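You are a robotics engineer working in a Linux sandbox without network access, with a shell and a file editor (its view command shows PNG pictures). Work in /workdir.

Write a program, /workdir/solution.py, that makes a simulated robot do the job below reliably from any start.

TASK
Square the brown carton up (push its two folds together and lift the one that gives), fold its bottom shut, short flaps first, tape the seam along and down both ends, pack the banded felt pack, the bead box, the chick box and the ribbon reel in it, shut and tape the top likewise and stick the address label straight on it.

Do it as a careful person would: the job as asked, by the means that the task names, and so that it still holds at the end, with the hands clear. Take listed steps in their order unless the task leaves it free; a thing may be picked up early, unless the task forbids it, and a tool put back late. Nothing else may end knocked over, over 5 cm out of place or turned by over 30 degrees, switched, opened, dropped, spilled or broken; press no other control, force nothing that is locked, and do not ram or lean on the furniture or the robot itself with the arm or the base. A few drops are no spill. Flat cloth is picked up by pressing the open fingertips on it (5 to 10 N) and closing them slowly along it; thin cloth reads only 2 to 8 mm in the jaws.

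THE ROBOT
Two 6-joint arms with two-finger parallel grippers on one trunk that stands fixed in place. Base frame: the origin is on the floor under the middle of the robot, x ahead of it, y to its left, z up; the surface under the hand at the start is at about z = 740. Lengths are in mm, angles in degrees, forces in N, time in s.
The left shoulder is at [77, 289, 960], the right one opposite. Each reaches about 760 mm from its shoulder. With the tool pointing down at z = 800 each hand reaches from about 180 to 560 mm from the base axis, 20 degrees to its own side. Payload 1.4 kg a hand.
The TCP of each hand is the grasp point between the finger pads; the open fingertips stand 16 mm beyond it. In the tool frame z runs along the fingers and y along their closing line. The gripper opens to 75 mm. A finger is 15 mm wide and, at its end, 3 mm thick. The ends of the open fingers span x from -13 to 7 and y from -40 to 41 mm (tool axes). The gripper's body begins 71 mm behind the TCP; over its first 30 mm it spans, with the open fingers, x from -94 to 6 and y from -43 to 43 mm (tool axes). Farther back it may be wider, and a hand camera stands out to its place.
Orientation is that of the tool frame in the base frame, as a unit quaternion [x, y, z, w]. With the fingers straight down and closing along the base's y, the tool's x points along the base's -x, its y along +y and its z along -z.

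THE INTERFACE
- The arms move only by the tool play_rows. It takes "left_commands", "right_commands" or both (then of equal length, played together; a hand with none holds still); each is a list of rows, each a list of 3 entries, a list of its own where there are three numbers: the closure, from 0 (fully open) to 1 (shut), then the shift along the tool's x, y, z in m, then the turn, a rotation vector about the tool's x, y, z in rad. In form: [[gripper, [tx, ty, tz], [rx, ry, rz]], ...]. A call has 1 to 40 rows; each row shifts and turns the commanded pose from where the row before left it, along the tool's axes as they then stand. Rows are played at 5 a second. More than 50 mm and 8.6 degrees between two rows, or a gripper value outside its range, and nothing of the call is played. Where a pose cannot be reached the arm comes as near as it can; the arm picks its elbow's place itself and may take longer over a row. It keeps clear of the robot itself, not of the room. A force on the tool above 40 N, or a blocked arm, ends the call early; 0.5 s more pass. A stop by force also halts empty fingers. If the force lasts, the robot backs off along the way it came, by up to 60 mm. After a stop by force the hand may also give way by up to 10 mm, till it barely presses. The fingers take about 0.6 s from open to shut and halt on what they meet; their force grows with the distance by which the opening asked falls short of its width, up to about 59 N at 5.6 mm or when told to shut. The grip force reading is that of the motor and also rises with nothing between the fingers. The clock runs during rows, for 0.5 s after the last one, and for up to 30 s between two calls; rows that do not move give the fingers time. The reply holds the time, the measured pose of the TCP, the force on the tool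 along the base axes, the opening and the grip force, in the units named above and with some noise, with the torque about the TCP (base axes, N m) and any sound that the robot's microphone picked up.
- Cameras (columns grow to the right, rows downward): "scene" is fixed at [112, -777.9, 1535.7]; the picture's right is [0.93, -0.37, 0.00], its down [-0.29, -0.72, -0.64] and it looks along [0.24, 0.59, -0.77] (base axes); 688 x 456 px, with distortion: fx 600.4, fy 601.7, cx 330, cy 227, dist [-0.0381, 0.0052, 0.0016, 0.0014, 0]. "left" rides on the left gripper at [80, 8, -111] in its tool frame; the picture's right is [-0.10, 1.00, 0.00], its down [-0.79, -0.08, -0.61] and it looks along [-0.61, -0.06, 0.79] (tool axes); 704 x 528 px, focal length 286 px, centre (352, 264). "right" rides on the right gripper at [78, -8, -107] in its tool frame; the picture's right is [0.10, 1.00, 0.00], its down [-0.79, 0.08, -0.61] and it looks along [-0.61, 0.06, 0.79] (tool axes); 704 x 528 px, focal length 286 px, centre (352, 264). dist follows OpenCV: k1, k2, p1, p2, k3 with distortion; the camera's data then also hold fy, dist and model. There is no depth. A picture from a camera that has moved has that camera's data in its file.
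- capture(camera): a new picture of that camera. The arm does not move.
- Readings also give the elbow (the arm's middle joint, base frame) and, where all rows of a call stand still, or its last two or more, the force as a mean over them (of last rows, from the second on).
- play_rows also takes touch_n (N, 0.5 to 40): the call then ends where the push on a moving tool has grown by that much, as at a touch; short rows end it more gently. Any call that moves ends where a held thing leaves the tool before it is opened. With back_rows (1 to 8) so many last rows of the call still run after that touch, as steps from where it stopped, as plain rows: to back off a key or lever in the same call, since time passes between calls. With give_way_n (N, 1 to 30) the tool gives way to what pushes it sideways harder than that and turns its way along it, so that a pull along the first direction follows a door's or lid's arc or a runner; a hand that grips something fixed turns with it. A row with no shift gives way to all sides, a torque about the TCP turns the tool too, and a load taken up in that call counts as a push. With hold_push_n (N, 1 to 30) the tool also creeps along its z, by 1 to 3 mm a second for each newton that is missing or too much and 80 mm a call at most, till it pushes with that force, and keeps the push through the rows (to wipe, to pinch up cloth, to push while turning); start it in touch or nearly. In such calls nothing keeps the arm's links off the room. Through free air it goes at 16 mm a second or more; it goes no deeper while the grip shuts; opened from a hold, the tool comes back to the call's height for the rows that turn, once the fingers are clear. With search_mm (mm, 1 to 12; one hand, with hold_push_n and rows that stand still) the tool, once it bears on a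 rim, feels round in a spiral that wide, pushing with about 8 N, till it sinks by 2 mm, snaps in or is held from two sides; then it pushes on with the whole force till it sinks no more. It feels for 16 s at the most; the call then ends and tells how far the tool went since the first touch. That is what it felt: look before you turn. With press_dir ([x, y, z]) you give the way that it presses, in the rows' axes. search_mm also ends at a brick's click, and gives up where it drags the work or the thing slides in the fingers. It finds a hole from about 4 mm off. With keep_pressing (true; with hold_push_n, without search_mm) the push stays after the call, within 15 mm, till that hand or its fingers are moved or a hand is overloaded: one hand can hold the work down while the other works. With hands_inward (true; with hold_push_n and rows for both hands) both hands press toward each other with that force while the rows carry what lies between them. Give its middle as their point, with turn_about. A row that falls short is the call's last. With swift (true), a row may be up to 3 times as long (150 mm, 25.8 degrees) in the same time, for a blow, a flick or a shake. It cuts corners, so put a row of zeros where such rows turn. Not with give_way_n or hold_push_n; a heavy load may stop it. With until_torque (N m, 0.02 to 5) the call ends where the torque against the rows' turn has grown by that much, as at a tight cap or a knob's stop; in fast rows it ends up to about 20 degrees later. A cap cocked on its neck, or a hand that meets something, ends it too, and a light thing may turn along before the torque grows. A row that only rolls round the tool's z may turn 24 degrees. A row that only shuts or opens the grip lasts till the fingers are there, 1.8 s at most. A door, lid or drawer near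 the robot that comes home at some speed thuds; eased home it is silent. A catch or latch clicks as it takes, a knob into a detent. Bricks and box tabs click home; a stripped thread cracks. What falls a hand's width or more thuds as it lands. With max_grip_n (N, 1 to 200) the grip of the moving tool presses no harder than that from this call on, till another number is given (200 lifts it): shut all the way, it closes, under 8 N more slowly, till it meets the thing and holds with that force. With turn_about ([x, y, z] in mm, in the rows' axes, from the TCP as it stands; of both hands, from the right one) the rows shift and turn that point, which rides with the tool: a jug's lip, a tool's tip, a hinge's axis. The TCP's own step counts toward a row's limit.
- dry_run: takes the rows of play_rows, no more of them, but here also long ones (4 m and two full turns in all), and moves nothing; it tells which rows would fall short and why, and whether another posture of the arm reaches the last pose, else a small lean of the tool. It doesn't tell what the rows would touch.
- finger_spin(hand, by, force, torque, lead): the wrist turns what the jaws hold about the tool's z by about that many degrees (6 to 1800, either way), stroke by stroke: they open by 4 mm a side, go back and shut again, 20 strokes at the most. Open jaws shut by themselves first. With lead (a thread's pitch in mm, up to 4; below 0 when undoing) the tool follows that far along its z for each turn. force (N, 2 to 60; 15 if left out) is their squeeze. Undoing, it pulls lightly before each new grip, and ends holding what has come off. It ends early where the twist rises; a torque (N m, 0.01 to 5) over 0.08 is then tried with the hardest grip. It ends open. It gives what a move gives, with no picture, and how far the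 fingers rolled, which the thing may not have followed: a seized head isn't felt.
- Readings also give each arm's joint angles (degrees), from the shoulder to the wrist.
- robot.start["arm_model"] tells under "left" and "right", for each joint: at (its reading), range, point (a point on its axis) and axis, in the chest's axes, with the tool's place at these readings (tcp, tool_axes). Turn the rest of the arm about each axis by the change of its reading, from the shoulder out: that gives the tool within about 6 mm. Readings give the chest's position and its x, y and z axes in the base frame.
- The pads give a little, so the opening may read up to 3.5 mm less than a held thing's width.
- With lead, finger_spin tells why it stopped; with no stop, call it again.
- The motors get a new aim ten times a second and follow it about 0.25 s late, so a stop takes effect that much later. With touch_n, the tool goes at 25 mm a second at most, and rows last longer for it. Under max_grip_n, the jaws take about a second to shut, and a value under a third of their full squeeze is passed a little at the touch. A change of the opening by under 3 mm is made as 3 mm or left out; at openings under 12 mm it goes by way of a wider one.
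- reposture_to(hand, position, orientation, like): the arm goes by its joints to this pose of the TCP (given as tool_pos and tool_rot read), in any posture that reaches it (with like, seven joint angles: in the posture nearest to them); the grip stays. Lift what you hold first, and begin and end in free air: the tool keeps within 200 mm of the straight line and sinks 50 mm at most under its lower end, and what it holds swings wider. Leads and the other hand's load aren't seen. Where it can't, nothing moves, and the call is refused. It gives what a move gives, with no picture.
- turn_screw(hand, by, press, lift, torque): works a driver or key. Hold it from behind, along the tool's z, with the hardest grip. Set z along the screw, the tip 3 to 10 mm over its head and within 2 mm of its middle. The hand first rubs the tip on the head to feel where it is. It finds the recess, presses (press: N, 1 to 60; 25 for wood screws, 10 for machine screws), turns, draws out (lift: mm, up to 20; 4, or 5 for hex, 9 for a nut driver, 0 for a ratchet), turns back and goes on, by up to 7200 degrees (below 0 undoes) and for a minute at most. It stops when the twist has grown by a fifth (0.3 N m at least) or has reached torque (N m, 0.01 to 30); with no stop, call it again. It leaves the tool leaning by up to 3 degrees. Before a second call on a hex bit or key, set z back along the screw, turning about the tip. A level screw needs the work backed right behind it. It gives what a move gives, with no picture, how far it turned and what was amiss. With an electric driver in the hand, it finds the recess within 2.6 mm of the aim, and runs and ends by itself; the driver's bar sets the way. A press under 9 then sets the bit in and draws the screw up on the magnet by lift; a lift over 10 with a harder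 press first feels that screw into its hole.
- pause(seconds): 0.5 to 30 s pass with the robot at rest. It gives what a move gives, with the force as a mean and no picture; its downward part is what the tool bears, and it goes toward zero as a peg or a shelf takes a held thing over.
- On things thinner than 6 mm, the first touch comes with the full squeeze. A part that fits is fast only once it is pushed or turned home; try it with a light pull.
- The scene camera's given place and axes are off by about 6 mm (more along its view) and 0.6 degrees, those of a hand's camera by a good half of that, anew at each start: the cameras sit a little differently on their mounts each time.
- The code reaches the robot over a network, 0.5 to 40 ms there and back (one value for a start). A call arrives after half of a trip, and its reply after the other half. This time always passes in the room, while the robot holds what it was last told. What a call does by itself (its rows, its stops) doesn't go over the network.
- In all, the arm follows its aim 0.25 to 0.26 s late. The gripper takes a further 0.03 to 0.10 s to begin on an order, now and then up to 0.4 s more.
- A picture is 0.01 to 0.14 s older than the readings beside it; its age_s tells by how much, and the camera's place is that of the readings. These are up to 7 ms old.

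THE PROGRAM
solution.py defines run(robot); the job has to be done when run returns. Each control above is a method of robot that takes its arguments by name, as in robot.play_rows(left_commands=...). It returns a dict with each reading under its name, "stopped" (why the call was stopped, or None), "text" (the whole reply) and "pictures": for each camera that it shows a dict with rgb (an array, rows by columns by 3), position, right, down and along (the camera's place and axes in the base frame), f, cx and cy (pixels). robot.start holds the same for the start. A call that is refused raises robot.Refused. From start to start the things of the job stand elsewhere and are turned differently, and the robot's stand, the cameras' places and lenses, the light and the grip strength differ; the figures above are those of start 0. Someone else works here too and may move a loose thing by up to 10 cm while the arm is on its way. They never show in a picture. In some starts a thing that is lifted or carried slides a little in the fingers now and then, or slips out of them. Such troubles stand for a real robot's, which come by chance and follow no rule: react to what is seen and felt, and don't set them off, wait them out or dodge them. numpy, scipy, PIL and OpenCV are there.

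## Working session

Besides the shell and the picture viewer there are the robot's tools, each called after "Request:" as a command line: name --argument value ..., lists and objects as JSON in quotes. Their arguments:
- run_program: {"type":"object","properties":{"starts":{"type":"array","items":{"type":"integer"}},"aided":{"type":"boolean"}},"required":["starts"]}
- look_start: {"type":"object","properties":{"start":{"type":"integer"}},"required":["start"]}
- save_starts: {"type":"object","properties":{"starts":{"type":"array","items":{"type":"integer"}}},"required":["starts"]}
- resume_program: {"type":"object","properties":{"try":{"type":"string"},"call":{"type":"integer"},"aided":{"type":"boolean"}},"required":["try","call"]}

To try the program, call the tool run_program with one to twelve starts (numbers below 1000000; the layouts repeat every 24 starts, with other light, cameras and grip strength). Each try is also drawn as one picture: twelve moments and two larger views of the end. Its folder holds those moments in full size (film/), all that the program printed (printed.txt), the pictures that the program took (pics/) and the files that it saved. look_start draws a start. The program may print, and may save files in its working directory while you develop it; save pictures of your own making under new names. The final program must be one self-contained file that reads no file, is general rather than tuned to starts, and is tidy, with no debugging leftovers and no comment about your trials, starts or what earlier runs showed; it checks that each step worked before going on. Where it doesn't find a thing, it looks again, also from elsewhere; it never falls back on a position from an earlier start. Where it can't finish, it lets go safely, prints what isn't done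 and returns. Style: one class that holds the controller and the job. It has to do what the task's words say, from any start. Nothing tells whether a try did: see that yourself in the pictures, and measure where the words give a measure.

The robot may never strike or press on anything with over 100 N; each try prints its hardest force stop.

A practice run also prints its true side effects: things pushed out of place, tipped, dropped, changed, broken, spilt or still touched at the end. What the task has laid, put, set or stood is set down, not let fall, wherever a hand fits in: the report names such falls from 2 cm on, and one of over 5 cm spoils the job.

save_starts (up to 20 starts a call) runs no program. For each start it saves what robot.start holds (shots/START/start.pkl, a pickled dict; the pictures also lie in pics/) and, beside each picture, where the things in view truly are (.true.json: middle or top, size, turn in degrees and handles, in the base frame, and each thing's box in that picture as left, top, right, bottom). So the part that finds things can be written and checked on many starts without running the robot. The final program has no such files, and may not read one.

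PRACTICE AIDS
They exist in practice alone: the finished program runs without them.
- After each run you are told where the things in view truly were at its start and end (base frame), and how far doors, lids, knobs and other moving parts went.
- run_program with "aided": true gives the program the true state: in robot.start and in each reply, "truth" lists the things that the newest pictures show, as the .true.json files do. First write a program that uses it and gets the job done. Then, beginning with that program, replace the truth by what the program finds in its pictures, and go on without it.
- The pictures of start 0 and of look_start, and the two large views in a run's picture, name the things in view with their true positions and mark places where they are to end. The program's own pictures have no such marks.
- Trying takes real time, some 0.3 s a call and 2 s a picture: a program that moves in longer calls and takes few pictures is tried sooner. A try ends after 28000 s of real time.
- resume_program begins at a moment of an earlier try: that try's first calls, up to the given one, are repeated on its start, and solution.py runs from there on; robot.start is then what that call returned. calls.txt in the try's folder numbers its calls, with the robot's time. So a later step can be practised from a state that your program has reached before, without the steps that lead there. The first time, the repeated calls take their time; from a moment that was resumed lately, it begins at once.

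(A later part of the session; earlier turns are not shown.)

```bash
cd /workdir; cat src/28_sight.py src/30_control.py
```

```text
# What the things look like: hue and saturation from and to, and the most brightness beside the table's.
COLOURS = {"carton": (22, 40, 0.27, 0.62, 2), "gun": (-10, 12, 0.42, 1, 2), "feeder": (200, 225, 0.09, 0.32, 0.62),
           "felt pack": (312, 348, 0.2, 0.6, 2), "bead box": (205, 222, 0.4, 1, 2), "chick box": (40, 60, 0.5, 1, 2),
           "ribbon reel": (115, 160, 0.3, 1, 2)}
FEEDER = vec(59, 60, 37.5)


def placed(blocks, centre, axes):
    return [(centre + axes @ middle, axes @ own, half) for middle, own, half in blocks]


def disc(centre, radius, half_height):
    return [(centre, turn(Z, deg), vec(1.017 * radius * cos(15), 1.017 * radius * sin(15), half_height)) for deg in range(0, 180, 30)]


def panels(skew, upper, lower):
    """Blocks for the walls and flaps of a carton, about its middle; the flaps' angles come in the order of FLAPS."""
    across, blocks = heading(90 - skew), []
    for (axis, sign), up, down in zip(FLAPS.values(), upper, lower):
        out = sign * (np.cross(across, Z), Y)[axis]
        middle = sign * (HALF_LENGTH * X, HALF_WIDTH * across)[axis] + out * CARD / 2
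        half, height = ((HALF_WIDTH, SHORT_CREASE), (HALF_LENGTH, HALF_HEIGHT))[axis]
        blocks.append((middle, frame(Z, out), vec(CARD / 2, half, height)))
        for end, deg in ((1, up), (-1, down)):
            way = end * cos(deg) * Z - sin(deg) * out
            blocks.append((middle + end * height * Z + way * FLAP / 2, frame(way, cos(deg) * out + end * sin(deg) * Z),
                           vec(CARD / 2, half - 3.3, FLAP / 2)))
    return blocks


def looks(name):
    """Blocks for the coloured parts of a thing that keeps its shape, about the point that tells its place."""
    if name == "gun":
        return disc(ROLL + 22 * Z, 36, 3) + [(vec(-228, 32, 0), np.eye(3), vec(68, 10, 16))]
    if name == "flat":
        return placed(panels(88, [0] * 4, [0] * 4), HALF_WIDTH * heading(2) @ np.array([X, Z, -Y]) + CARD * Z, turn(X, 90))
    half = GOODS.get(name, FEEDER)
    return disc(0 * Z, half[0] - 2, half[2] - 1) if half[0] == half[1] else [(0 * Z, np.eye(3), half)]


def ray_gaps(origins, directions, blocks):
    """The angle (rad) by which each ray misses the blocks; it is negative for a ray that hits."""
    middle, axes, half = (np.array(part) for part in zip(*blocks))
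    start = origins @ axes - middle[:, None] @ axes
    way, half = directions @ axes, half[:, None]
    one, two = [1, 2, 0], [2, 0, 1]
    beyond = np.abs(np.cross(start, way)) - half[..., one] * np.abs(way[..., two]) - half[..., two] * np.abs(way[..., one])
    return ((beyond / np.sqrt(1.0001 - way ** 2)).max(-1) / np.maximum(-(start * way).sum(-1), 80)).min(0)


class View:
    """A picture of a hand's camera, with the joint readings at which it was taken."""

    def __init__(self, hand, q, picture, white):
        self.hand, self.q, self.focal, self.middle = hand, q, picture["f"], vec(picture["cx"], picture["cy"])
        position, tool = forward(hand, q)[:2]
        self.mount = tool.T @ (picture["position"] - position), tool.T @ np.column_stack([picture[k] for k in ("right", "down", "along")])
        self.rgb = np.float32(picture["rgb"] / white)
        self.hue, self.saturation, self.value = cv2.split(cv2.cvtColor(cv2.GaussianBlur(self.rgb, (0, 0), 1.1), cv2.COLOR_RGB2HSV))

    def camera(self, error):
        """The camera's true place and axes, given the errors of the joints, of the arm's base and of the mount."""
        position, tool = forward(self.hand, self.q + error[:6])[:2]
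        twist = Rotation.from_rotvec(error[12:], degrees=True).as_matrix()
        return position + error[6:9] + tool @ (self.mount[0] + error[9:12]), tool @ twist @ self.mount[1]

    def pixels(self, points, error):
        origin, axes = self.camera(error)
        local = (points - origin) @ axes
        return self.middle + self.focal * local[..., :2] / np.maximum(local[..., 2:], 1)

    def mask(self, colour):
        first, last, pale, strong, bright = COLOURS[colour]
        mask = ((self.hue - first) % 360 < last - first) & (pale < self.saturation) & (self.saturation < strong)
        return cv2.morphologyEx(np.uint8(mask & (0.07 < self.value) & (self.value < bright)), cv2.MORPH_OPEN, np.ones((3, 3)))

    def hidden(self):
        """Where the picture shows the robot's dark parts."""
        return np.uint8((self.value < 0.52) & (self.saturation < 0.14))

    @staticmethod
    def sample(image, pixels):
        pixels = np.float32(pixels)
        return cv2.remap(np.float32(image), pixels[..., 0], pixels[..., 1], cv2.INTER_LINEAR, borderValue=(np.nan,) * 3)

    def outline(self, colour):
        """Rays, in the camera's axes, to the edge of what has a colour, where nothing dark lies beyond."""
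        mask = self.mask(colour)
        contours = [c[:, 0] for c in cv2.findContours(mask, cv2.RETR_EXTERNAL, cv2.CHAIN_APPROX_NONE)[0] if len(c) > 24]
        if not contours:
            return np.zeros((0, 3))
        points = np.vstack([c[::3] for c in contours])
        tangent = np.vstack([(np.roll(c, -3, 0) - np.roll(c, 3, 0))[::3] for c in contours]) + 1e-6
        out = unit(tangent[:, ::-1] * vec(-1, 1))
        across = points[:, None] + out[:, None] * np.arange(-3, 4.1, 0.5)[:, None]
        colours = self.sample(self.rgb, across)
        step = colours[:, :2].mean(1) - colours[:, -2:].mean(1)
        inside = ((colours - colours[:, -2:].mean(1, keepdims=True)) * step[:, None]).sum(-1) / ((step ** 2).sum(-1)[:, None] + 1e-6)
        points = points + out * (np.clip(inside, 0, 1).sum(1, keepdims=True) / 2 - 3.25)
        good = (self.sample(self.value, across)[:, -1] > 0.5) & (np.linalg.norm(step, axis=1) > 0.15)
        return unit(np.column_stack([(points[good] - self.middle) / self.focal, np.ones(good.sum())]))

class Packer:
    """The controller of both arms, and the job."""

    def __init__(self, robot):
        self.robot = robot
        self.reading = robot.start
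        self.random = np.random.default_rng(0)
        self.calibration = {hand: np.zeros(15) for hand in SIDE}
        self.error = dict(self.calibration)
        self.white = {}
        self.aim = {hand: self.angles(hand) for hand in SIDE}
        self.sag = {hand: np.zeros(6) for hand in SIDE}
        self.opening = {hand: STROKE for hand in SIDE}
        self.holding = {hand: False for hand in SIDE}
        self.load = {hand: np.zeros((0, 4)) for hand in SIDE}
        self.gun_in_hand = None
        self.blocks = {"table": (vec(500, 0, TABLE - 100), np.eye(3), vec(900, 1200, 100)),
                       "stand": (vec(-20, 0, 600), np.eye(3), vec(150, 400, 295))}

    # ------------------------------------------------------------------ kinematics

    def angles(self, hand):
        """The arm's joint angles as they read now."""
        axes = Rotation.from_quat(self.reading[hand + "_tool_rot"]).as_matrix()
        fine = inverse(hand, np.array(self.reading[hand + "_tool_pos"], float), axes)
        coarse = np.delete(np.array(self.reading[hand + "_joint angles"], float), 2)
        return fine if np.abs(fine - coarse).max() < 1 else coarse

    def pose(self, hand, q=None, point=(0, 0, 0)):
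        """Where a point of the tool truly is, and the tool's axes, at these joint readings or now."""
        q = self.angles(hand) if q is None else q
        position, axes = forward(hand, q + self.error[hand][:6])[:2]
        return position + self.error[hand][6:9] + apply(axes, point), axes

    def solve(self, hand, place, axes, point=(0, 0, 0)):
        """Joint readings that bring a point of the tool to a place."""
        position = place - apply(axes, point) - self.error[hand][6:9]
        return inverse(hand, position, np.broadcast_to(axes, position.shape + (3,))) - self.error[hand][:6]

    def jacobian(self, hand, q, point):
        """The point's motion (m) for a radian of each joint, one joint a row."""
        position, axes, (shoulder, elbow, wrist, neck), link = forward(hand, q + self.error[hand][:6])
        place, side, across = position + apply(axes, point), SIDE[hand], link[..., 1]
        joints = ((-side * Z, vec(60, 300 * side, 0)), (across, shoulder), (across, elbow), (across, wrist),
                  (-side * link[..., 0], neck), (-side * axes[..., 2], neck))
        return np.stack([np.cross(axis, place - origin) for axis, origin in joints], -2) / 1000

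    def loaded(self, hand, q, force, point):
        """The aim at which the soft arm stands at q while the point pushes with the force."""
        return q + np.degrees(apply(self.jacobian(hand, q, point), force) / STIFFNESS)

    def push(self, hand, point):
        """The force with which a point of the tool pushes, from how far the joints have given way."""
        q = self.angles(hand)
        weight = 1 / vec(6, 6, 6, 1, 1, 1)
        torque = STIFFNESS * np.radians(self.aim[hand] - self.sag[hand] - q)
        return np.linalg.lstsq(weight[:, None] * self.jacobian(hand, q, point), weight * torque, rcond=None)[0]

    # ------------------------------------------------------------------ planning

    def balls(self, hand, q, opening=None):
        """Centres and radii of the balls that fill the hand, its load and the arm."""
        position, axes, (shoulder, elbow, wrist, neck), link = forward(hand, q + self.error[hand][:6])
        local = np.vstack([hand_balls(self.opening[hand] if opening is None else opening), self.load[hand]])
        arm = [neck + link @ vec(-63, 0, 0), neck + link @ vec(-55, 0, -45), wrist]
        arm += [wrist + (elbow - wrist) * share for share in (0.2, 0.4, 0.6, 0.8, 1)]
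        arm += [elbow + (shoulder - elbow) * share for share in (0.25, 0.5)]
        centres = np.concatenate([position[..., None, :] + local[:, :3] @ np.swapaxes(axes, -1, -2),
                                  np.stack(arm, -2)], -2)
        return centres + self.error[hand][6:9], np.r_[local[:, 3], 36, 32, 42, [38] * 5, 40, 40]

    def clearance(self, hand, q, blocks, opening=None, touching=False):
        """The least gap to the blocks; if the fingertips touch, a smaller gap counts as much near them."""
        centres, radii = self.balls(hand, q, opening)
        gaps = block_gaps(centres, blocks) - radii
        if touching:
            behind = 16 - hand_balls(0)[:, 2]
            fingers = gaps[..., :len(behind)]
            fingers[...] = np.where(behind < 5, 25, fingers * np.maximum(50 / behind, 1))
        return gaps.min(-1)

    def arms_gap(self, hand, q, other_q, opening=None, other_opening=None):
        return ball_gaps(self.balls(hand, q, opening), self.balls(OTHER[hand], other_q, other_opening))

    def surroundings(self, *without):
        return [block for name, block in self.blocks.items() if not name.startswith(without)]

    def forget(self, *names):
        self.blocks = {name: block for name, block in self.blocks.items() if not name.startswith(names)}

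    def plan(self, hand, knots, point, opening, beside=None, rigid=False, touching=False):
        """The best way through knots, each of which offers many poses for a point of the tool.

        A knot is a dict of place, axes, blocks and, if need be, force and dislike. A rigid way takes the same one
        of the poses at every knot. The other arm stands at beside, or goes through it knot by knot.
        """
        found = []
        for knot in knots:
            q = self.solve(hand, knot["place"], knot["axes"], point).reshape(-1, 6)
            room = np.minimum(margin(q), margin(self.loaded(hand, q, knot.get("force", 0 * Z), point)))
            found.append((q, np.where(room > 1.5, np.maximum(14 - room, 0) ** 2 / 25 + knot.get("dislike", 0), np.inf)))
        able = np.isfinite(sum(cost for _, cost in found)) if rigid else True
        total, trail = None, []
        for number, (knot, (q, cost)) in enumerate(zip(knots, found)):
            index = np.flatnonzero(able & np.isfinite(cost))
            gap = self.clearance(hand, q[index], knot["blocks"], opening, touching)
            index, cost = index[gap > 0], (cost[index] + np.maximum(22 - gap, 0) ** 3 / 700)[gap > 0]
            if beside is not None:
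                other = beside["q"][number] if isinstance(beside, dict) else beside
                gap = self.arms_gap(hand, q[index], other, opening, beside["opening"] if isinstance(beside, dict) else None)
                index, cost = index[gap > ARMS_APART], (cost + np.maximum(55 - gap, 0) ** 2 / 150)[gap > ARMS_APART]
            if not len(index):
                return None
            before = np.zeros(len(index), int)
            if total is not None:
                last, last_q = trail[-1][:2]
                a, b = q[index], last_q
                step = ((a * a).sum(1)[:, None] + (b * b).sum(1) - 2 * a @ b.T) / 300
                step = np.where(index[:, None] == last, step, np.inf if rigid else step + step ** 2 / 8 + 0.3) + total
                before, cost = step.argmin(1), cost + step.min(1)
            total = cost
            trail.append((index, q[index], before))
            if rigid:
                able = np.isin(np.arange(len(q)), index)
        choice, indices, way = total.argmin(), [], []
        for index, q, before in trail[::-1]:
            indices, way, choice = [index[choice]] + indices, [q[choice]] + way, before[choice]
        force = np.array([knot.get("force", 0 * Z) for knot in knots])
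        return dict(q=np.array(way), aims=self.loaded(hand, np.array(way), force, point), index=indices[0],
                    cost=total.min(), opening=opening)

    def plan_one(self, hand, what, knots, point, opening, **manner):
        way = self.plan(hand, knots, point, opening, self.angles(OTHER[hand]), **manner)
        if way is None:
            raise Trouble(f"the {hand} hand finds no way to {what}")
        return way

    def plan_both(self, what, tasks):
        """Ways for both hands that keep clear of each other; a task holds the arguments of plan."""
        pairs = []
        for hand in SIDE:
            first = self.plan(hand, **tasks[hand])
            second = first and self.plan(OTHER[hand], beside=first, **tasks[OTHER[hand]])
            if second:
                pairs.append({hand: first, OTHER[hand]: second})
        if not pairs:
            raise Trouble(f"the hands find no way to {what}")
        return min(pairs, key=lambda pair: sum(way["cost"] for way in pair.values()))

    def route(self, hand, goal, other_q, blocks, opening):
        """Knots of a way through free air from where the arm is to the goal, or None."""
        other = self.balls(OTHER[hand], other_q)

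        def gaps(q):
            balls = self.balls(hand, q, opening)
            return np.minimum((block_gaps(balls[0], blocks) - balls[1]).min(-1), ball_gaps(balls, other) - ARMS_APART + 15)

        def way_out(q):
            position, axes = self.pose(hand, q)
            ends = self.solve(hand, position + 55 * np.vstack([-axes[:, 2], Z, unit(self.random.normal(size=(60, 3)))]), axes)
            room = np.minimum(gaps(q + (ends - q) * vec(0.15, 0.3, 0.5, 1)[:, None, None]), 40).sum(0)
            return ends[np.argmax(np.where(margin(ends) > min(3, margin(q)), room, -np.inf))] if gaps(q) < 28 else q

        def rate(vias):
            knots = np.concatenate([np.broadcast_to(first, (len(vias), 1, 6)), vias, np.broadcast_to(last, (len(vias), 1, 6))], 1)
            legs = np.diff(knots, axis=1)
            gap = gaps(knots[:, :-1, None] + legs[:, :, None] * np.linspace(0, 1, 10, endpoint=False)[:, None])
            length = np.linalg.norm(legs * vec(2, 2, 1.5, 1, 1, 0.7), axis=-1)
            crowding = (np.maximum(35 - gap, 0) ** 2).mean(2) * (length + 3) / 150
            return (length + crowding).sum(1) + 30 * np.maximum(least + 8 - gap.min((1, 2)), 0)

        start = self.angles(hand)
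        if gaps(blend([start, goal], np.linspace(0, 1, 60))).min() > min(28, gaps(np.array([start, goal])).min() - 1):
            return np.array([goal])
        first, last = way_out(start), way_out(goal)
        least = min(10, gaps(np.array([first, last])).min() - 8)
        for attempt in range(6):
            vias = blend([first, last], vec(0.25, 0.5, 0.75))
            for spread in (22 + 8 * attempt, 20, 14, 14, 9, 9, 6, 6, 4):
                noise = self.random.normal(size=(32, 3, 6)) * 0.6 + self.random.normal(size=(32, 1, 6)) * 0.8
                noise *= self.random.random((32, 3, 1)) * (self.random.random((32, 1, 6)) < 0.7)
                trials = np.clip(np.vstack([[vias], vias + spread * noise]), LOWEST + 5, HIGHEST - 5)
                vias = trials[rate(trials).argmin()]
            knots = np.vstack([first, vias, last])
            if gaps(blend(knots, np.linspace(0, 4, 150))).min() > least:
                return np.vstack([knots, goal])
        return None

    # ------------------------------------------------------------------ moving

    def call(self, name, **arguments):
        reply = getattr(self.robot, name)(**arguments)
        self.reading = {**self.reading, "heard": None, **reply}
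        return reply

    def play(self, ways, openings=None, mm=10.0, deg=3.0, **manner):
        """Take the arms' aims through knots, knot by knot together; tells whether they got through."""
        for hand in ways:
            self.opening[hand] = (openings or {}).get(hand, self.opening[hand])
        knots = {hand: np.vstack([self.aim[hand], way]) for hand, way in ways.items()}
        count = max(len(way) for way in knots.values()) - 1
        fine = np.linspace(0, count, 24 * count + 1)
        effort = np.full(len(fine) - 1, 1e-4)
        for hand, way in knots.items():
            q = blend(way, fine * (len(way) - 1) / count)
            position, axes = forward(hand, q)[:2]
            effort = np.max([effort, np.linalg.norm(np.diff(position, axis=0), axis=1) / mm,
                             angle_between(axes[1:], axes[:-1]) / deg, np.abs(np.diff(q, axis=0)).max(1) / 10], 0)
        effort = np.r_[0, np.cumsum(effort)]
        steps = np.interp(np.linspace(0, effort[-1], int(np.ceil(effort[-1])) + 1), effort, fine)
        first = 0
        while first < len(steps) - 1:
            commands, ends = {}, {}
            for hand, way in knots.items():
                q = np.vstack([self.aim[hand], blend(way, steps[first + 1:first + 41] * (len(way) - 1) / count)])
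                commands[hand + "_commands"], ends[hand] = self.rows(hand, q), q[-1]
            reading = self.call("play_rows", **commands, **manner)
            if not reading["stopped"] and not any("out of reach" in key for key in reading):
                self.aim.update(ends)
                first += 40
                continue
            self.aim.update({hand: self.angles(hand) for hand in ways})
            if "left the tool" not in (reading["stopped"] or "") or any(self.holding[hand] for hand in ways):
                return False
            first += int(re.search(r"row (\d+)", reading["stopped"]).group(1)) - 1
        return True

    def rows(self, hand, q):
        """Rows of play_rows that lead through these joint angles."""
        position, axes = forward(hand, q)[:2]
        back = np.swapaxes(axes[:-1], 1, 2)
        shifts = apply(back, np.diff(position, axis=0)) / 1000
        turns = Rotation.from_matrix(back @ axes[1:]).as_rotvec()
        closure = float(1 - self.opening[hand] / STROKE)
        return [[closure, s.tolist(), t.tolist()] for s, t in zip(shifts, turns)]

    def jaws(self, hand, opening, **manner):
        """Open or shut the jaws and tell how wide they stand."""
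        self.opening[hand] = opening
        row = [float(1 - opening / STROKE), [0, 0, 0], [0, 0, 0]]
        return self.call("play_rows", **{hand + "_commands": [row] * 2}, **manner)[hand + "_grip_width"]

    def travel(self, goals, openings=None, blocks=None, mm=40.0, deg=7.5):
        """Take one arm or both through free air to new joint angles."""
        blocks = blocks or self.surroundings()
        openings = {hand: (openings or {}).get(hand, self.opening[hand]) for hand in goals}
        widest = {hand: max(openings[hand], self.opening[hand]) for hand in goals}
        for order in (list(goals), list(goals)[::-1])[:len(goals)]:
            places, ways = {hand: self.angles(hand) for hand in SIDE}, {}
            for hand in order:
                ways[hand] = self.route(hand, goals[hand], places[OTHER[hand]], blocks, widest[hand])
                places[hand] = goals[hand]
            if all(way is not None for way in ways.values()):
                break
        else:
            raise Trouble("there is no free way for the arms")
        moves = [{hand: way} for hand, way in ways.items()]
        if len(ways) == 2:
            both = [blend(np.vstack([self.aim[hand], ways[hand]]), np.linspace(0, len(ways[hand]), 40)) for hand in SIDE]
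            if self.arms_gap("left", *both, widest["left"], widest["right"]).min() > ARMS_APART:
                moves = [ways]
        for move in moves:
            if not self.play(move, openings, mm, deg):
                raise Trouble("an arm was stopped on its way")

    def park(self, *hands):
        goals = {hand: PARKED for hand in hands if np.abs(self.aim[hand] - PARKED).max() > 2}
        if goals:
            self.travel(goals)

    def arrive(self, ways, blocks=None):
        """Travel to the first knots of planned ways and learn how far the arms sag there."""
        self.travel({hand: way["q"][0] + self.sag[hand] for hand, way in ways.items()},
                    {hand: way["opening"] for hand, way in ways.items()}, blocks)
        for hand in ways:
            self.sag[hand] += 0.7 * (self.aim[hand] - self.angles(hand) - self.sag[hand])

    def best_hand(self, planner):
        """The cheaper of the two hands' ways."""
        ways = {hand: planner(hand) for hand in SIDE}
        hand = min(SIDE, key=lambda hand: ways[hand]["cost"] if ways[hand] else np.inf)
        return {hand: ways[hand]}

    def approach(self, name, planner):
        """Go to the start of ways to a thing and look at it from there; tells the ways for where it is then."""
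        moved = np.inf
        for _ in range(5):
            ways = planner()
            if not all(ways.values()):
                raise Trouble(f"the hands find no way to the {name}")
            self.park(*[hand for hand in SIDE if hand not in ways])
            self.arrive(ways)
            if moved < 12:
                return ways
            moved = self.look_again(name, ways)
        raise Trouble(f"the {name} doesn't stay put")

    def settle(self, hand, q, mm=12.0, deg=4.0):
        """Go to joint angles and make up once for how far the arm falls short of them."""
        for _ in range(2):
            self.play({hand: [q + self.sag[hand]]}, mm=mm, deg=deg)
            self.sag[hand] = self.sag[hand] + 0.8 * (q - self.angles(hand))

    def follow(self, ways, knots, mm=8.0, deg=3.0, trim=None, opening=None):
        """Go through some knots of planned ways, with their forces."""
        aims = {hand: np.clip(way["aims"][list(knots)] + self.sag[hand] + (trim or {}).get(hand, 0), LOWEST + 0.3, HIGHEST - 0.3)
                for hand, way in ways.items()}
        if not self.play(aims, None if opening is None else dict.fromkeys(ways, opening), mm, deg):
            raise Trouble("an arm was stopped at its work")

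    def track(self, ways, knots, trim=None, gain=0.8, most=14.0, **manner):
        """Follow planned ways knot by knot, making up for forces that differ from the planned ones."""
        trim = trim or {hand: np.zeros(6) for hand in ways}
        for number in knots:
            self.follow(ways, [number], trim=trim, **manner)
            for hand, way in ways.items():
                if np.linalg.norm(self.push(hand, TIP)) < most:
                    trim[hand] = trim[hand] + gain * (way["q"][number] - self.angles(hand))
        return trim
```

```bash
cd /workdir; cat src/40_square.py src/50_turn.py src/60_fold.py
```

```text
    # ------------------------------------------------------------------ squaring the carton

    def squaring(self, flat, steps, heights):
        """Ways on which the fingertips push the two folds together while the right one follows its fold up.

        The hands lean, with the jaws so far open that one fingertip stands on the table while the other is level with
        the fold. A step holds the wall's angle, the push, the right hand's lift, a gap to the folds and a slide.
        """
        origin, (along, away, _) = flat[0], flat[1].T
        deg, push, lift, gap, slide = np.array(steps, float).T
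        low = origin + times(slide - HALF_LENGTH, along) + CARD * Z
        high = low + times(2 * HALF_LENGTH + 2 * HALF_WIDTH * cos(deg), along) + times(2 * HALF_WIDTH * sin(deg), Z)
        diagonal, risen, slope = unit(high - low), np.clip((deg - 20) / 70, 0, 1.3), np.tan(np.radians(GAUGE_LEAN))
        climb = np.clip(deg - 55, 0, 20)
        plans = {"left": (low + times(climb * cos(deg) - gap, along) + times(climb * sin(deg), Z),
                          times(slope + 0.8 * risen, along) + times(0.15 * risen, away),
                          times(push * (diagonal @ along), along) - times(3 * (gap <= 0) * (deg < 50), Z)),
                 "right": (high + times(gap, along), times(0.45 * risen, away) - slope * along,
                           times(lift, Z) - times(push, diagonal))}
        ways = {}
        for hand, (place, lean, force) in plans.items():
            q = self.solve(hand, place + times(heights[hand], Z), frame(lean - Z, -away), GAUGE_TIP[hand])
            ways[hand] = dict(q=q, aims=self.loaded(hand, q, force, GAUGE_TIP[hand]), opening=GAUGE[hand])
        return ways

    def open_up(self, flat, slide):
        """Push the folds together, lift the right one past the square and slide the carton to where it has room."""
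        ways = self.squaring(flat, [(2, 0, 0, 14, 0)] * 3, dict.fromkeys(SIDE, vec(55, 20, -11)))
        self.arrive(ways)
        self.follow(ways, [1, 2], mm=6)
        heights = {hand: self.pose(hand, point=GAUGE_TIP[hand])[0][2] - self.pose(hand, ways[hand]["q"][2], GAUGE_TIP[hand])[0][2] - 11
                   for hand in SIDE}
        steps = [(deg, push, lift, 0, 0) for deg, push, lift in (
            (2, 0, -3), (2, 3, -3), (2, 6, -2), (2, 12, 0), (2, 18, 1), (5, 18, 1), (9, 18, 1), (13, 14, 1), (20, 9, 0),
            (30, 6, 0), (45, 4, 0), (60, 4, 0))]
        steps += [(deg, 4, 0, 0, share * slide) for deg, share in ((70, 0), (80, 0), (88, 0.5), (96, 1), (105, 1))]
        self.follow(self.squaring(flat, steps, heights), range(len(steps)), deg=2.5)
        return flat[0] + slide * flat[1][:, 0], flat[1]

    def overbend(self, flat):
        """The right fingertip bends the walls far past the square, so that they spring back to it."""
        origin, (along, away, _) = flat[0], flat[1].T
        self.lift_off("left", 70 * Z - 90 * along)
        self.park("left")
        deg = vec(112, 120, 127, 133, 137, 128, 120, 112, 104, 96, 88)
        radius = 2 * HALF_WIDTH + np.where(np.arange(11) > 4, 1.2 * np.maximum(125 - deg, 0), 0)
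        place = origin + times(HALF_LENGTH + radius * cos(deg), along) + times(CARD + radius * sin(deg), Z)
        q = self.solve("right", place, self.pose("right")[1], GAUGE_TIP["right"])
        force = times(np.where(np.arange(11) > 4, np.clip((deg - 105) / 12, 0, 3), 4), -Z)
        ways = {"right": dict(q=q, aims=self.loaded("right", q, force, GAUGE_TIP["right"]))}
        self.track(ways, [0, 1, 2, 3, 4, 4], gain=0.5, most=7, mm=12)
        self.call("pause", seconds=20)
        self.follow(ways, range(5, 11), mm=18)
        self.lift_off("right", 30 * Z + 60 * along)

    # ------------------------------------------------------------------ turning the carton

    def flight(self, start, goal, roll, ends, size):
        """Poses (share of the way, centre, axes) in which the carton goes clear of the table, rolling about its x."""
        (centre, axes), (end_centre, end_axes) = start, goal
        swing = Rotation.from_matrix(end_axes @ (axes @ turn(X, roll)).T).as_rotvec()
        path = [(share, centre + (end_centre - centre) * share,
                 Rotation.from_rotvec(swing * share).as_matrix() @ axes @ turn(X, roll * share))
                for share in np.linspace(0, 1, 3 + int(abs(roll) / 18))]
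        lifts = [TABLE + 20 - lowest_point(whole_carton(box, ends, size)) for _, *box in path]
        return [(share, c + Z * lift, a) for lift, (share, c, a) in zip(lifts, path)]

    def plan_stand(self, hand, start, goal, ends, size, bend=28.0):
        """A way on which one hand takes the lying carton by its upper near flap and stands it up.

        The hand comes from above, so the jaws first bend the flap up; the carton follows as it is lifted.
        """
        centre, axes = start
        hinge = vec(0, CARD / 2 - size[1], -HALF_HEIGHT)
        tilted = axes @ turn(X, -bend)
        taken = centre + axes @ hinge - tilted @ hinge, tilted
        slant, side, along = combinations(range(-72, 73, 6), (1, -1), (-30, -15, 0, 15, 30))
        fingers = times(cos(slant), Z) + times(sin(slant), X)
        grip = frame(fingers, times(side, np.cross(Y, fingers)))
        point = hinge - (FLAP - 12) * Z + times(along, X)
        steps = ([(taken[0] + rise * Z, tilted, back, start) for rise, back in ((-18, 60), (-16, -12), (6, -12))]
                 + [(c, a, 0, (c, a)) for _, c, a in self.flight(taken, goal, bend - 90, ends, size)]
                 + [(goal[0] - 3 * Z, goal[1], 0, goal), (*goal, 50, goal)])
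        knots = [dict(place=c + apply(a, point - back * fingers), axes=a @ grip, dislike=np.abs(along) / 60,
                      blocks=self.surroundings("carton") + tube(box, hinge, ends, size)) for c, a, back, box in steps]
        return self.plan(hand, knots, 0 * Z, 64, PARKED, rigid=True)

    def stand_up(self, start, goal, ends, size):
        self.blocks["carton"] = whole_carton(start, ends, size)
        ways = {hand: self.plan_stand(hand, start, goal, ends, size) for hand in SIDE}
        if not any(ways.values()):
            raise Trouble("the hands find no way to stand the carton up")
        hand = min((hand for hand in SIDE if ways[hand]), key=lambda hand: ways[hand]["cost"])
        ways, last = {hand: ways[hand]}, len(ways[hand]["q"]) - 1
        self.park(OTHER[hand])
        self.arrive(ways)
        self.follow(ways, [1, 2])
        if not 0.8 < self.jaws(hand, 0) < 8:
            raise Trouble("the fingers missed the flap")
        self.holding[hand] = True
        self.follow(ways, range(3, last), mm=12, deg=4)
        self.holding[hand] = False
        self.jaws(hand, 30)
        self.follow(ways, [last], mm=12)
        self.blocks["carton"] = whole_carton(goal, ends, size)

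    def plan_lay(self, start, goal, driver, squeeze=8.0):
        """Ways on which the hands lift the carton by its long walls, roll it a quarter turn and set it down.

        The driver's open fingertips turn it; the other hand's shut ones are the bearing opposite. Both hold only
        with their ends, so the fingers have to point nearly straight at the walls.
        """
        ends, spot, bearing = (FLAP, 2), vec(0, -15, 15), OTHER[driver]
        steps = ([(0, *start, gap, force, 0) for gap, force in ((28, 0), (3, 0), (0, squeeze))]
                 + [(*pose, 0, squeeze, 0.5) for pose in self.flight(start, goal, -90, ends, CROSSWISE)]
                 + [(1, goal[0] - 2 * Z, goal[1], 0, squeeze, 0)] + [(1, *goal, gap, 0, 0) for gap in (3, 28)])
        spin, first, last = combinations(range(0, 360, 10), range(-24, 25, 8), range(-24, 25, 8))
        knots = {hand: [] for hand in SIDE}
        for share, c, a, gap, force, weight in steps:
            blocks = self.surroundings("carton") + [whole_carton((c, a), ends, CROSSWISE)]
            pitch, up = first + (last - first) * share, times(cos(spin), Y) + times(sin(spin), Z)
            choices = {driver: a @ frame(times(sin(pitch), up) + SIDE[driver] * times(cos(pitch), X), up),
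                       bearing: ATTITUDES[SIDE[bearing] * ATTITUDES[:, :, 2] @ a[:, 0] > cos(36)]}
            for hand, choice in choices.items():
                out = -SIDE[hand] * a[:, 0]
                knot = press_knot(c + out * (CROSSWISE[0] + gap) + a @ spot, out, force, blocks, choice)
                knots[hand].append({**knot, "force": knot["force"] + weight * Z, "dislike": 8 * knot["dislike"]})
        return self.plan_both("turn the carton", {
            driver: dict(knots=knots[driver], point=TIP, opening=56, rigid=True, touching=True),
            bearing: dict(knots=knots[bearing], point=TIP, opening=0, touching=True)})

    def lay_down(self, start):
        """Both hands give the standing carton a quarter turn on to its far end; tells where it lies then."""
        self.blocks["carton"], choices = whole_carton(start, (FLAP, 2), CROSSWISE), []
        for driver in SIDE:
            for ahead, azimuth in ((30, 80), (60, 70), (60, 80), (0, 85)):
                goal = lying(start[0][:2] + vec(ahead, 0), azimuth, CROSSWISE)
                with suppress(Trouble):
                    choices.append((self.plan_lay(start, goal, driver), goal))
        if not choices:
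            raise Trouble("the hands find no way to turn the carton")
        ways, goal = min(choices, key=lambda choice: sum(way["cost"] for way in choice[0].values()))
        self.arrive(ways)
        self.follow(ways, range(1, len(ways["left"]["q"])), mm=10, deg=3.5)
        self.blocks["carton"] = whole_carton(goal, (FLAP, 2), CROSSWISE)
        return goal

    # ------------------------------------------------------------------ folding the flaps

    def fold_short(self, box, skew):
        """Both hands hook the short flaps and draw them in against each other, so that the carton stays put.

        A skew carton is pushed near its sharp corners, which squares it as the flaps go in.
        """
        steps = ((-12, 0, 45), (-12, 0, 0), (0, 1, 0), (12, 2, 0), (28, 4, 0), (45, 4.5, 0), (62, 4.5, 0),
                 (80, 4.5, 0), (94, 4.5, 0), (70, 1, 0), (42, 0, 0), (38, 0, 30))
        blocks = self.surroundings("carton") + open_carton(box, {"far": -3, "near": -3})
        ways = self.plan_both("fold the short flaps", {hand: dict(
            knots=[hook_knot(box, hand, deg, 55, force, blocks, 30, 0.9 * skew, rise) for deg, force, rise in steps],
            point=TIP, opening=30, touching=True) for hand in SIDE})
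        self.arrive(ways, self.surroundings("carton") + open_carton(box, dict.fromkeys(FLAPS, 0)))
        self.track(ways, range(1, 9), gain=0.5, most=9)
        self.call("pause", seconds=2)
        self.follow(ways, range(9, len(steps)), mm=15)

    def crease_short(self, box):
        """Each hand pinches a short flap far down toward its wall, so that it stays level when it springs back."""
        wide, narrow = 54, 26
        steps = ((16, -52, 0), (16, -25, 0.5), (16, 0, 3), (16, 14, 4.5), (16, 26, 4.5), (narrow / 2 - CARD / 2, 40, 4.5))
        blocks = self.surroundings("carton") + open_carton(box, {"far": 0, "near": 0})[2:]
        ways = self.plan_both("crease the short flaps", {hand: dict(
            knots=[pinch_knot(box, hand, *step, blocks) for step in steps], point=TIP, opening=wide)
            for hand in SIDE})
        self.arrive(ways, self.surroundings("carton") + open_carton(box, {"far": 0, "near": 0, "left": 50, "right": 50}))
        trim = self.track(ways, range(1, 5))
        trim = self.track(ways, [5, 5], trim, opening=narrow)
        self.call("pause", seconds=22)
        self.track(ways, [4], trim, opening=wide)
        self.follow(ways, [2, 1, 0], mm=15)

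    def fold_long(self, box):
        """Both hands push the long flaps down together and hold them till they have taken a set."""
        steps = ((-22, 58, 0), (-6, 58, 0), (5, 58, 2), (13, 59, 4), (21, 60, 5), (30, 61, 5), (40, 61, 5),
                 (50, 60, 5), (62, 57, 5), (75, 54, 5.5), (88, 50, 6), (62, 57, 0), (35, 61, 0), (10, 70, 0))

        def knot(name, deg, radius, force):
            folds = {"left": 90, "right": 90, "far": max(deg, 0), "near": max(deg, 0)}
            return fold_knot(box, name, deg, radius, force, self.surroundings("carton") + open_carton(box, folds))

        ways = self.plan_both("fold the long flaps", {hand: dict(
            knots=[knot(name, *step) for step in steps], point=TIP, opening=0, touching=True)
            for hand, name in (("left", "far"), ("right", "near"))})
        self.arrive(ways, self.surroundings("carton") + open_carton(box, {"left": 90, "right": 90, "far": 0, "near": 0}))
        self.track(ways, range(1, 11))
        self.call("pause", seconds=15)
        self.follow(ways, range(11, len(steps)), mm=15)
```

```bash
cd /workdir; cat src/70_tape.py src/80_pack.py
```

```text
    # ------------------------------------------------------------------ the tape gun

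    def gun_grip(self, gun, grip, heights):
        """Joint angles of the right arm for a grip on the lying gun, at these heights above it."""
        (origin, axes), (point, tool) = gun, grip
        return self.solve("right", origin + apply(axes, point) + times(heights, Z), axes @ tool)

    def grasp_gun(self, gun, grip):
        way = self.gun_grip(gun, grip, [70, 0])
        self.blocks.update(gun_blocks(gun))
        self.arrive({"right": dict(q=way, opening=48)})
        self.settle("right", way[1])
        if not 17 < self.jaws("right", 0) < 27:
            self.release_gun(gun, grip)
            raise Trouble("the fingers missed the tape gun's handle")
        self.forget("gun")

    def release_gun(self, gun, grip):
        self.holding["right"], self.load["right"] = False, np.zeros((0, 4))
        self.jaws("right", 48)
        self.play({"right": self.gun_grip(gun, grip, [30, 70]) + self.sag["right"]}, mm=20)
        self.blocks.update(gun_blocks(gun))

    def swing_gun(self, gun, deg):
        """Turn the lying gun about its roll and tell where it lies then."""
        self.grasp_gun(gun, TURNING_GRIP)
        way = self.gun_grip(swung(gun, np.linspace(0, deg, 6)), TURNING_GRIP, [4, 6, 6, 6, 6, 0])
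        self.play({"right": way + self.sag["right"]}, mm=12, deg=4)
        self.release_gun(swung(gun, deg), TURNING_GRIP)
        return swung(gun, deg)

    def gun_swing(self, gun):
        """The turn that lets the hand take the gun with its camera toward the nose, as taping needs."""
        turns = np.arange(-20, 91, 5)
        room = [min(margin(self.gun_grip(swung(gun, deg), TAPING_GRIP, [90, 0])).min(),
                    margin(self.gun_grip(swung(gun, deg), TURNING_GRIP, [70, 0])).min()) for deg in turns]
        return turns[np.argmax(np.minimum(room, 18) - np.abs(turns) / 50)]

    def take_gun(self, gun):
        self.grasp_gun(gun, TAPING_GRIP)
        position, tool = self.pose("right")
        point, axes = TAPING_GRIP
        held = tool.T @ gun[1]
        held = frame(held[:, 2] - Y * held[1, 2], held[:, 0] - Y * held[1, 0])
        self.gun_in_hand = -held @ (gun[1].T @ (position - gun[0]) * vec(1, 0, 1) + point * Y), held
        self.holding["right"] = True
        self.load["right"] = np.column_stack([self.gun_in_hand[0] + GUN_BALLS[:, :3] @ held.T, GUN_BALLS[:, 3]])
        if not self.play({"right": self.gun_grip(gun, TAPING_GRIP, [40, 90]) + self.sag["right"]}, mm=12):
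            raise Trouble("the tape gun slipped")

    def gun_aim(self, origin, axes, force=0 * Z, weight=GUN_WEIGHT):
        """The aim at which the held gun's roller stands at a place and pushes with a force."""
        point, held = self.gun_in_hand
        q = self.solve("right", origin, axes @ held.T, point)
        return self.loaded("right", q, force, point) + self.loaded("right", q, weight * Z, point + held @ GUN_MASS) - q

    def lay_gun(self, gun):
        origin, axes = gun
        self.travel({"right": self.gun_aim(origin + 60 * Z, axes)})
        self.play({"right": [self.gun_aim(origin + 8 * Z, axes), self.gun_aim(origin, axes, weight=0)]}, mm=8)
        self.release_gun(gun, TAPING_GRIP)

    # ------------------------------------------------------------------ taping

    def roll(self, lane, along, height, tilt, into=None, push=0.0, feel=True, mm=6.0):
        """One step of the roller in the plane of the seam: it pushes into a face and keeps its place otherwise.

        The lane holds the carton's pose, the force found so far and how far off its faces were felt.
        """
        centre, axes = lane["box"]
        point = self.gun_in_hand[0]
        place, force = vec(along, 0, height) + lane["shift"], lane["force"]
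        if into is not None:
            force = force + into * (push - force @ into)
        if not self.play({"right": [self.gun_aim(centre + axes @ place, axes @ rolling(tilt), axes @ force)]}, mm=mm):
            raise Trouble("the tape gun was stopped")
        lane["heard"] += str(self.reading["heard"]).replace(",", " ").split()
        miss = place - axes.T @ (self.pose("right", point=point)[0] - centre)
        motion = self.jacobian("right", self.angles("right"), point) @ axes
        lane["force"] = force + 0.8 * np.linalg.solve(1000 * motion.T @ (motion / STIFFNESS[:, None]), miss)
        if into is not None and feel:
            lane["shift"] = np.clip(lane["shift"] - into * (miss @ into), -12, 12)

    def roller_angles(self, lane, along, height, tilt):
        centre, axes = lane["box"]
        return self.gun_aim(centre + axes @ vec(along, 0, height), axes @ rolling(tilt), weight=0)

    def hold_flaps(self, box, beside):
        """The left hand's open fingertips shut both long flaps and hold the carton down."""
        blocks = self.surroundings("carton") + [whole_carton(box, (FLAP, 0))]
        knots = [hold_knot(box, *step, blocks) for step in ((75, 0), (45, 0), (25, 6), (10, 11), (0, 16))]
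        way = self.plan("left", knots, TIP, 60, beside, rigid=True, touching=True)
        if way is None:
            raise Trouble("the left hand finds no way to hold the flaps")
        self.arrive({"left": way})
        self.track({"left": way}, range(1, len(knots)), gain=0.5, most=20)
        self.blocks["carton"] = whole_carton(box, (FLAP, 2))

    def hold_top(self, box, beside):
        """The left hand's shut fingertips hold the carton down on its tape, out of the gun's way."""
        centre, axes = box
        blocks = self.surroundings("carton") + [whole_carton(box, (FLAP, 0))]
        tools = ATTITUDES[ATTITUDES[:, 2, 2] < -cos(45)]
        ways = []
        for along, across in ((0, 10), (25, 10), (0, 35), (25, 35)):
            spot = centre + axes @ vec(along, across, HALF_HEIGHT + CARD / 2)
            knots = [press_knot(spot + height * Z, Z, force, blocks, tools) for height, force in ((40, 0), (3, 0), (0, 15))]
            ways.append(self.plan("left", knots, TIP, 0, dict(q=beside, opening=22), rigid=True, touching=True))
        if not any(ways):
            raise Trouble("the left hand finds no way to hold the carton")
        way = min(filter(None, ways), key=lambda way: way["cost"])
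        self.arrive({"left": way})
        self.follow({"left": way}, [1, 2])

    def lift_off(self, hand, shift):
        position, axes = self.pose(hand)
        self.play({hand: self.solve(hand, position + np.array([10 * Z, shift]), axes) + self.sag[hand]}, mm=15)

    def tape(self, box):
        """With the gun in hand, tape up the right end wall, along the seam and down the left end wall, and cut."""
        centre, axes = box
        lane = dict(box=(centre, axes * vec(-1, -1, 1)), force=0 * Z, shift=0 * Z, heard=[])
        wall, top = OUTSIDE[0] + ROLLER, HALF_HEIGHT + CARD / 2 + ROLLER
        self.hold_flaps(box, self.roller_angles(lane, -98, top, -5))
        self.travel({"right": self.gun_aim(centre + lane["box"][1] @ vec(-152, 0, -5), lane["box"][1] @ rolling(-3))})
        for along in (-145, -134):
            self.roll(lane, along, -5, -3)
        for height, push in ((-5, 3), (-5, 4.5), (-5, 6), (12, 5.5), (30, 5), (43, 4.5), (48, 2)):
            self.roll(lane, -wall, height, -3, X, push)
        if "rip" not in lane["heard"]:
            raise Trouble("the tape didn't take on the end wall")
        for along, height in ((-wall - 2, 58), (-122, top + 1)):
            self.roll(lane, along, height, -3, X, 1, feel=False)
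        for along, push in ((-106, 4), (-95, 8), (-80, 9)):
            self.roll(lane, along, top, -3, -Z, push)
        self.lift_off("left", 60 * Z - 50 * axes[:, 0])
        self.park("left")
        for along, tilt in ((-55, -12), (-25, -22), (5, -32), (35, -42), (65, -50), (90, -52)):
            self.roll(lane, along, top, tilt, -Z, 8, mm=8)
        self.hold_top(box, [self.roller_angles(lane, *step) for step in ((90, top, -52), (wall, -3, -52), (wall, -3, -25))])
        for along, push in ((99, 7), (105, 4), (118, 1)):
            self.roll(lane, along, top, -52, -Z, push, feel=False)
        lane["force"][2] = 0
        self.roll(lane, wall + 1, 50, -52, -X, 0, feel=False)
        for height, push in ((44, 2), (41, 5), (27, 5.5), (12, 5.5), (-1, 5.5)):
            self.roll(lane, wall, height, -52, -X, push)
        for height, tilt in ((-1, -44), (-2, -37), (-3, -31), (-3, -25), (0, -18), (2, -12)):
            if "snap" not in lane["heard"]:
                self.roll(lane, wall, height, tilt, -X, 3.5, feel=False)
        if "snap" not in lane["heard"]:
            raise Trouble("the tape wasn't cut")
        self.roll(lane, wall + 5, 0, -40, -X, 0, feel=False)
        self.roll(lane, wall + 40, 40, -40, mm=12)
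        self.lift_off("left", 50 * Z)
        self.park("left")

    # ------------------------------------------------------------------ the goods

    def plan_pick(self, hand, name, block, lean):
        """A way down to a thing, which the jaws take across its width; the hand leans by so much at the most."""
        centre, axes, half = block
        tilt, roll, spin = combinations(np.arange(-lean, lean + 1, 4), (-10, 0, 10) if lean > 10 else (0,),
                                        range(0, 360, 15 if half[0] == half[1] else 180))
        tool = axes @ turn(Z, spin) @ DOWN @ turn(Y, tilt) @ turn(X, roll)
        tip = TIP + times(np.where(half[0] > half[1], 4, -1), X)
        depth = np.minimum(13 + np.abs(roll) / 2 + np.abs(tilt) / 10, 2 * half[2] - 5 - np.abs(roll) / 2 - 10 * np.abs(sin(tilt)))
        place = centre + times(half[2] - depth, Z)
        knots = [dict(place=place + times(height, unit(Z - tool[:, :, 2])), axes=tool, blocks=self.surroundings(name),
                      dislike=np.abs(tilt) / 6 + np.abs(roll) / 3) for height in (80, 40, 0)]
        return self.plan(hand, knots, tip, min(2 * half[1] + 22, STROKE), PARKED, rigid=True, touching=True)

    def pick(self, hand, name, lean):
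        """Take a thing and tell its centre and axes in the tool's frame."""
        way = self.approach(name, lambda: {hand: self.plan_pick(hand, name, self.blocks[name], lean)})[hand]
        centre, axes, half = self.blocks[name]
        self.follow({hand: way}, [1], mm=15)
        self.settle(hand, way["q"][2])
        position, tool = self.pose(hand)
        if not 2 * half[1] - 8 < self.jaws(hand, 0, max_grip_n=20) < 2 * half[1] + 4:
            self.let_go(hand, way["opening"])
            self.follow({hand: way}, [1, 0], mm=20)
            raise Trouble(f"the fingers missed the {name}")
        point, held = tool.T @ (centre - position) * vec(1, 0, 1), frame(tool[2] * vec(1, 0, 1), X + 0.01 * Z)
        balls = filled(half)
        self.holding[hand], self.load[hand] = True, np.column_stack([point + balls[:, :3] @ held.T, balls[:, 3]])
        self.forget(name)
        self.follow({hand: way}, [1, 0], mm=20)
        return point, held

    def let_go(self, hand, opening):
        self.holding[hand], self.load[hand] = False, np.zeros((0, 4))
        self.jaws(hand, opening, max_grip_n=200)

    def set_down(self, hand, name, grip, spots):
        """Set a held thing down at the first of some spots, each a place and a heading, that the hand can reach."""
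        (point, held), half = grip, GOODS[name]
        for place, azimuth in spots:
            centre, axes = vec(*place, TABLE + half[2]), turn(Z, azimuth)
            tool = axes @ turn(Z, vec(0, 180)) @ held.T
            knots = [dict(place=centre + height * Z, axes=tool, blocks=self.surroundings("table")) for height in (70, 20, 0)]
            way = self.plan(hand, knots, point, 2 * half[1] + 14, self.angles(OTHER[hand]), rigid=True)
            if way:
                break
        else:
            raise Trouble(f"there is no room for the {name}")
        self.arrive({hand: {**way, "opening": 0}})
        self.follow({hand: way}, [1], mm=15)
        self.settle(hand, way["q"][2])
        self.let_go(hand, way["opening"])
        self.blocks[name] = centre, axes, half
        self.follow({hand: way}, [1, 0], mm=20)

    def plan_stow(self, box, name, grip):
        """A way on which the left hand lowers a thing into the carton.

        The short flaps will sweep both ends of the carton, so the things lie in two stacks across its middle. The
        hand nearly fills the carton; it leans so as to reach the sides.
        """
        (centre, axes), (point, held), half = box, grip, GOODS[name]
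        side, out, under = STOWAGE[name]
        floor = TABLE + FLOOR + (2 * GOODS[under][2] if under else 0)
        last = axes @ turn(X, side * 18) @ frame(-Z, -X)
        place = vec(*centre[:2], floor + 3 + np.abs(last[2] @ held) @ half) + axes @ vec(6, side * out, 0) - last @ (point * Z)
        blocks = self.surroundings("carton") + open_carton(box, dict.fromkeys(FLAPS, 0))
        knots = []
        for height in (205, 170, 135, 105, 80, 60, 40, 22, 0):
            pitch, ahead, back, rise = combinations(np.arange(0, height / 5 + 1, 5), np.arange(0, height / 6 + 1, 8),
                                                    np.linspace(0, min(height / 3, out), 4), (0,) if height else (0, 3, 6, 9))
            knots.append(dict(place=place + times(height + rise, Z) + times(ahead, axes[:, 0]) - times(side * back, axes[:, 1]),
                              axes=axes @ turn(X, side * 18) @ turn(Y, -pitch) @ frame(-Z, -X), blocks=blocks, dislike=rise / 3))
        return {**self.plan_one("left", f"put the {name} in", knots, 0 * Z, 2 * half[1] + 7), "opening": 0}

    def stow(self, name, grip):
        ways = self.approach("carton", lambda: {"left": self.plan_stow(self.box, name, grip)})
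        self.follow(ways, [1, 2], mm=16)
        trim = self.track(ways, range(3, 9), gain=0.5, most=4, mm=12)
        self.let_go("left", 2 * GOODS[name][1] + 7)
        self.follow(ways, range(7, -1, -1), trim=trim, mm=16)

    def plan_shift(self, hand, start, goal):
        """A way on which one hand takes the open carton by a flap and slides it to another place."""
        (centre, axes), (end, end_axes) = start, goal
        flap, slant, side = combinations(range(4), range(-48, 49, 6), (1, -1))
        out = np.array([sign * np.eye(3)[axis] for axis, sign in FLAPS.values()])[flap.astype(int)]
        fingers = times(sin(slant), np.cross(Z, out)) - times(cos(slant), Z)
        grip, point = frame(fingers, times(side, np.cross(out, fingers))), out * (OUTSIDE - CARD / 2) + (SHORT_CREASE + FLAP - 14) * Z
        swing = arctan(*(axes[:, [1, 0]].T @ end_axes[:, 0]))
        knots = []
        for share, back in [(0, 65), (0, 0), (0.33, 0), (0.67, 0), (1, 0), (1, 65)]:
            c, a = centre + share * (end - centre), turn(Z, share * swing) @ axes
            knots.append(dict(place=c + apply(a, point - back * fingers), axes=a @ grip, dislike=np.abs(slant) / 40,
                              blocks=self.surroundings("carton") + open_carton((c, a), dict.fromkeys(FLAPS, 0))))
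        return self.plan(hand, knots, 0 * Z, 44, PARKED, rigid=True)

    def shift(self, goal):
        ways = self.approach("carton", lambda: self.best_hand(lambda hand: self.plan_shift(hand, self.box, goal)))
        hand, = ways
        self.settle(hand, ways[hand]["q"][1])
        if not 0.8 < self.jaws(hand, 0) < 8:
            raise Trouble("the fingers missed the flap")
        self.follow(ways, [2, 3, 4], mm=10)
        self.jaws(hand, 44)
        self.follow(ways, [5], mm=15)
        self.box, self.blocks["carton"] = goal, whole_carton(goal, (0, FLAP))
```

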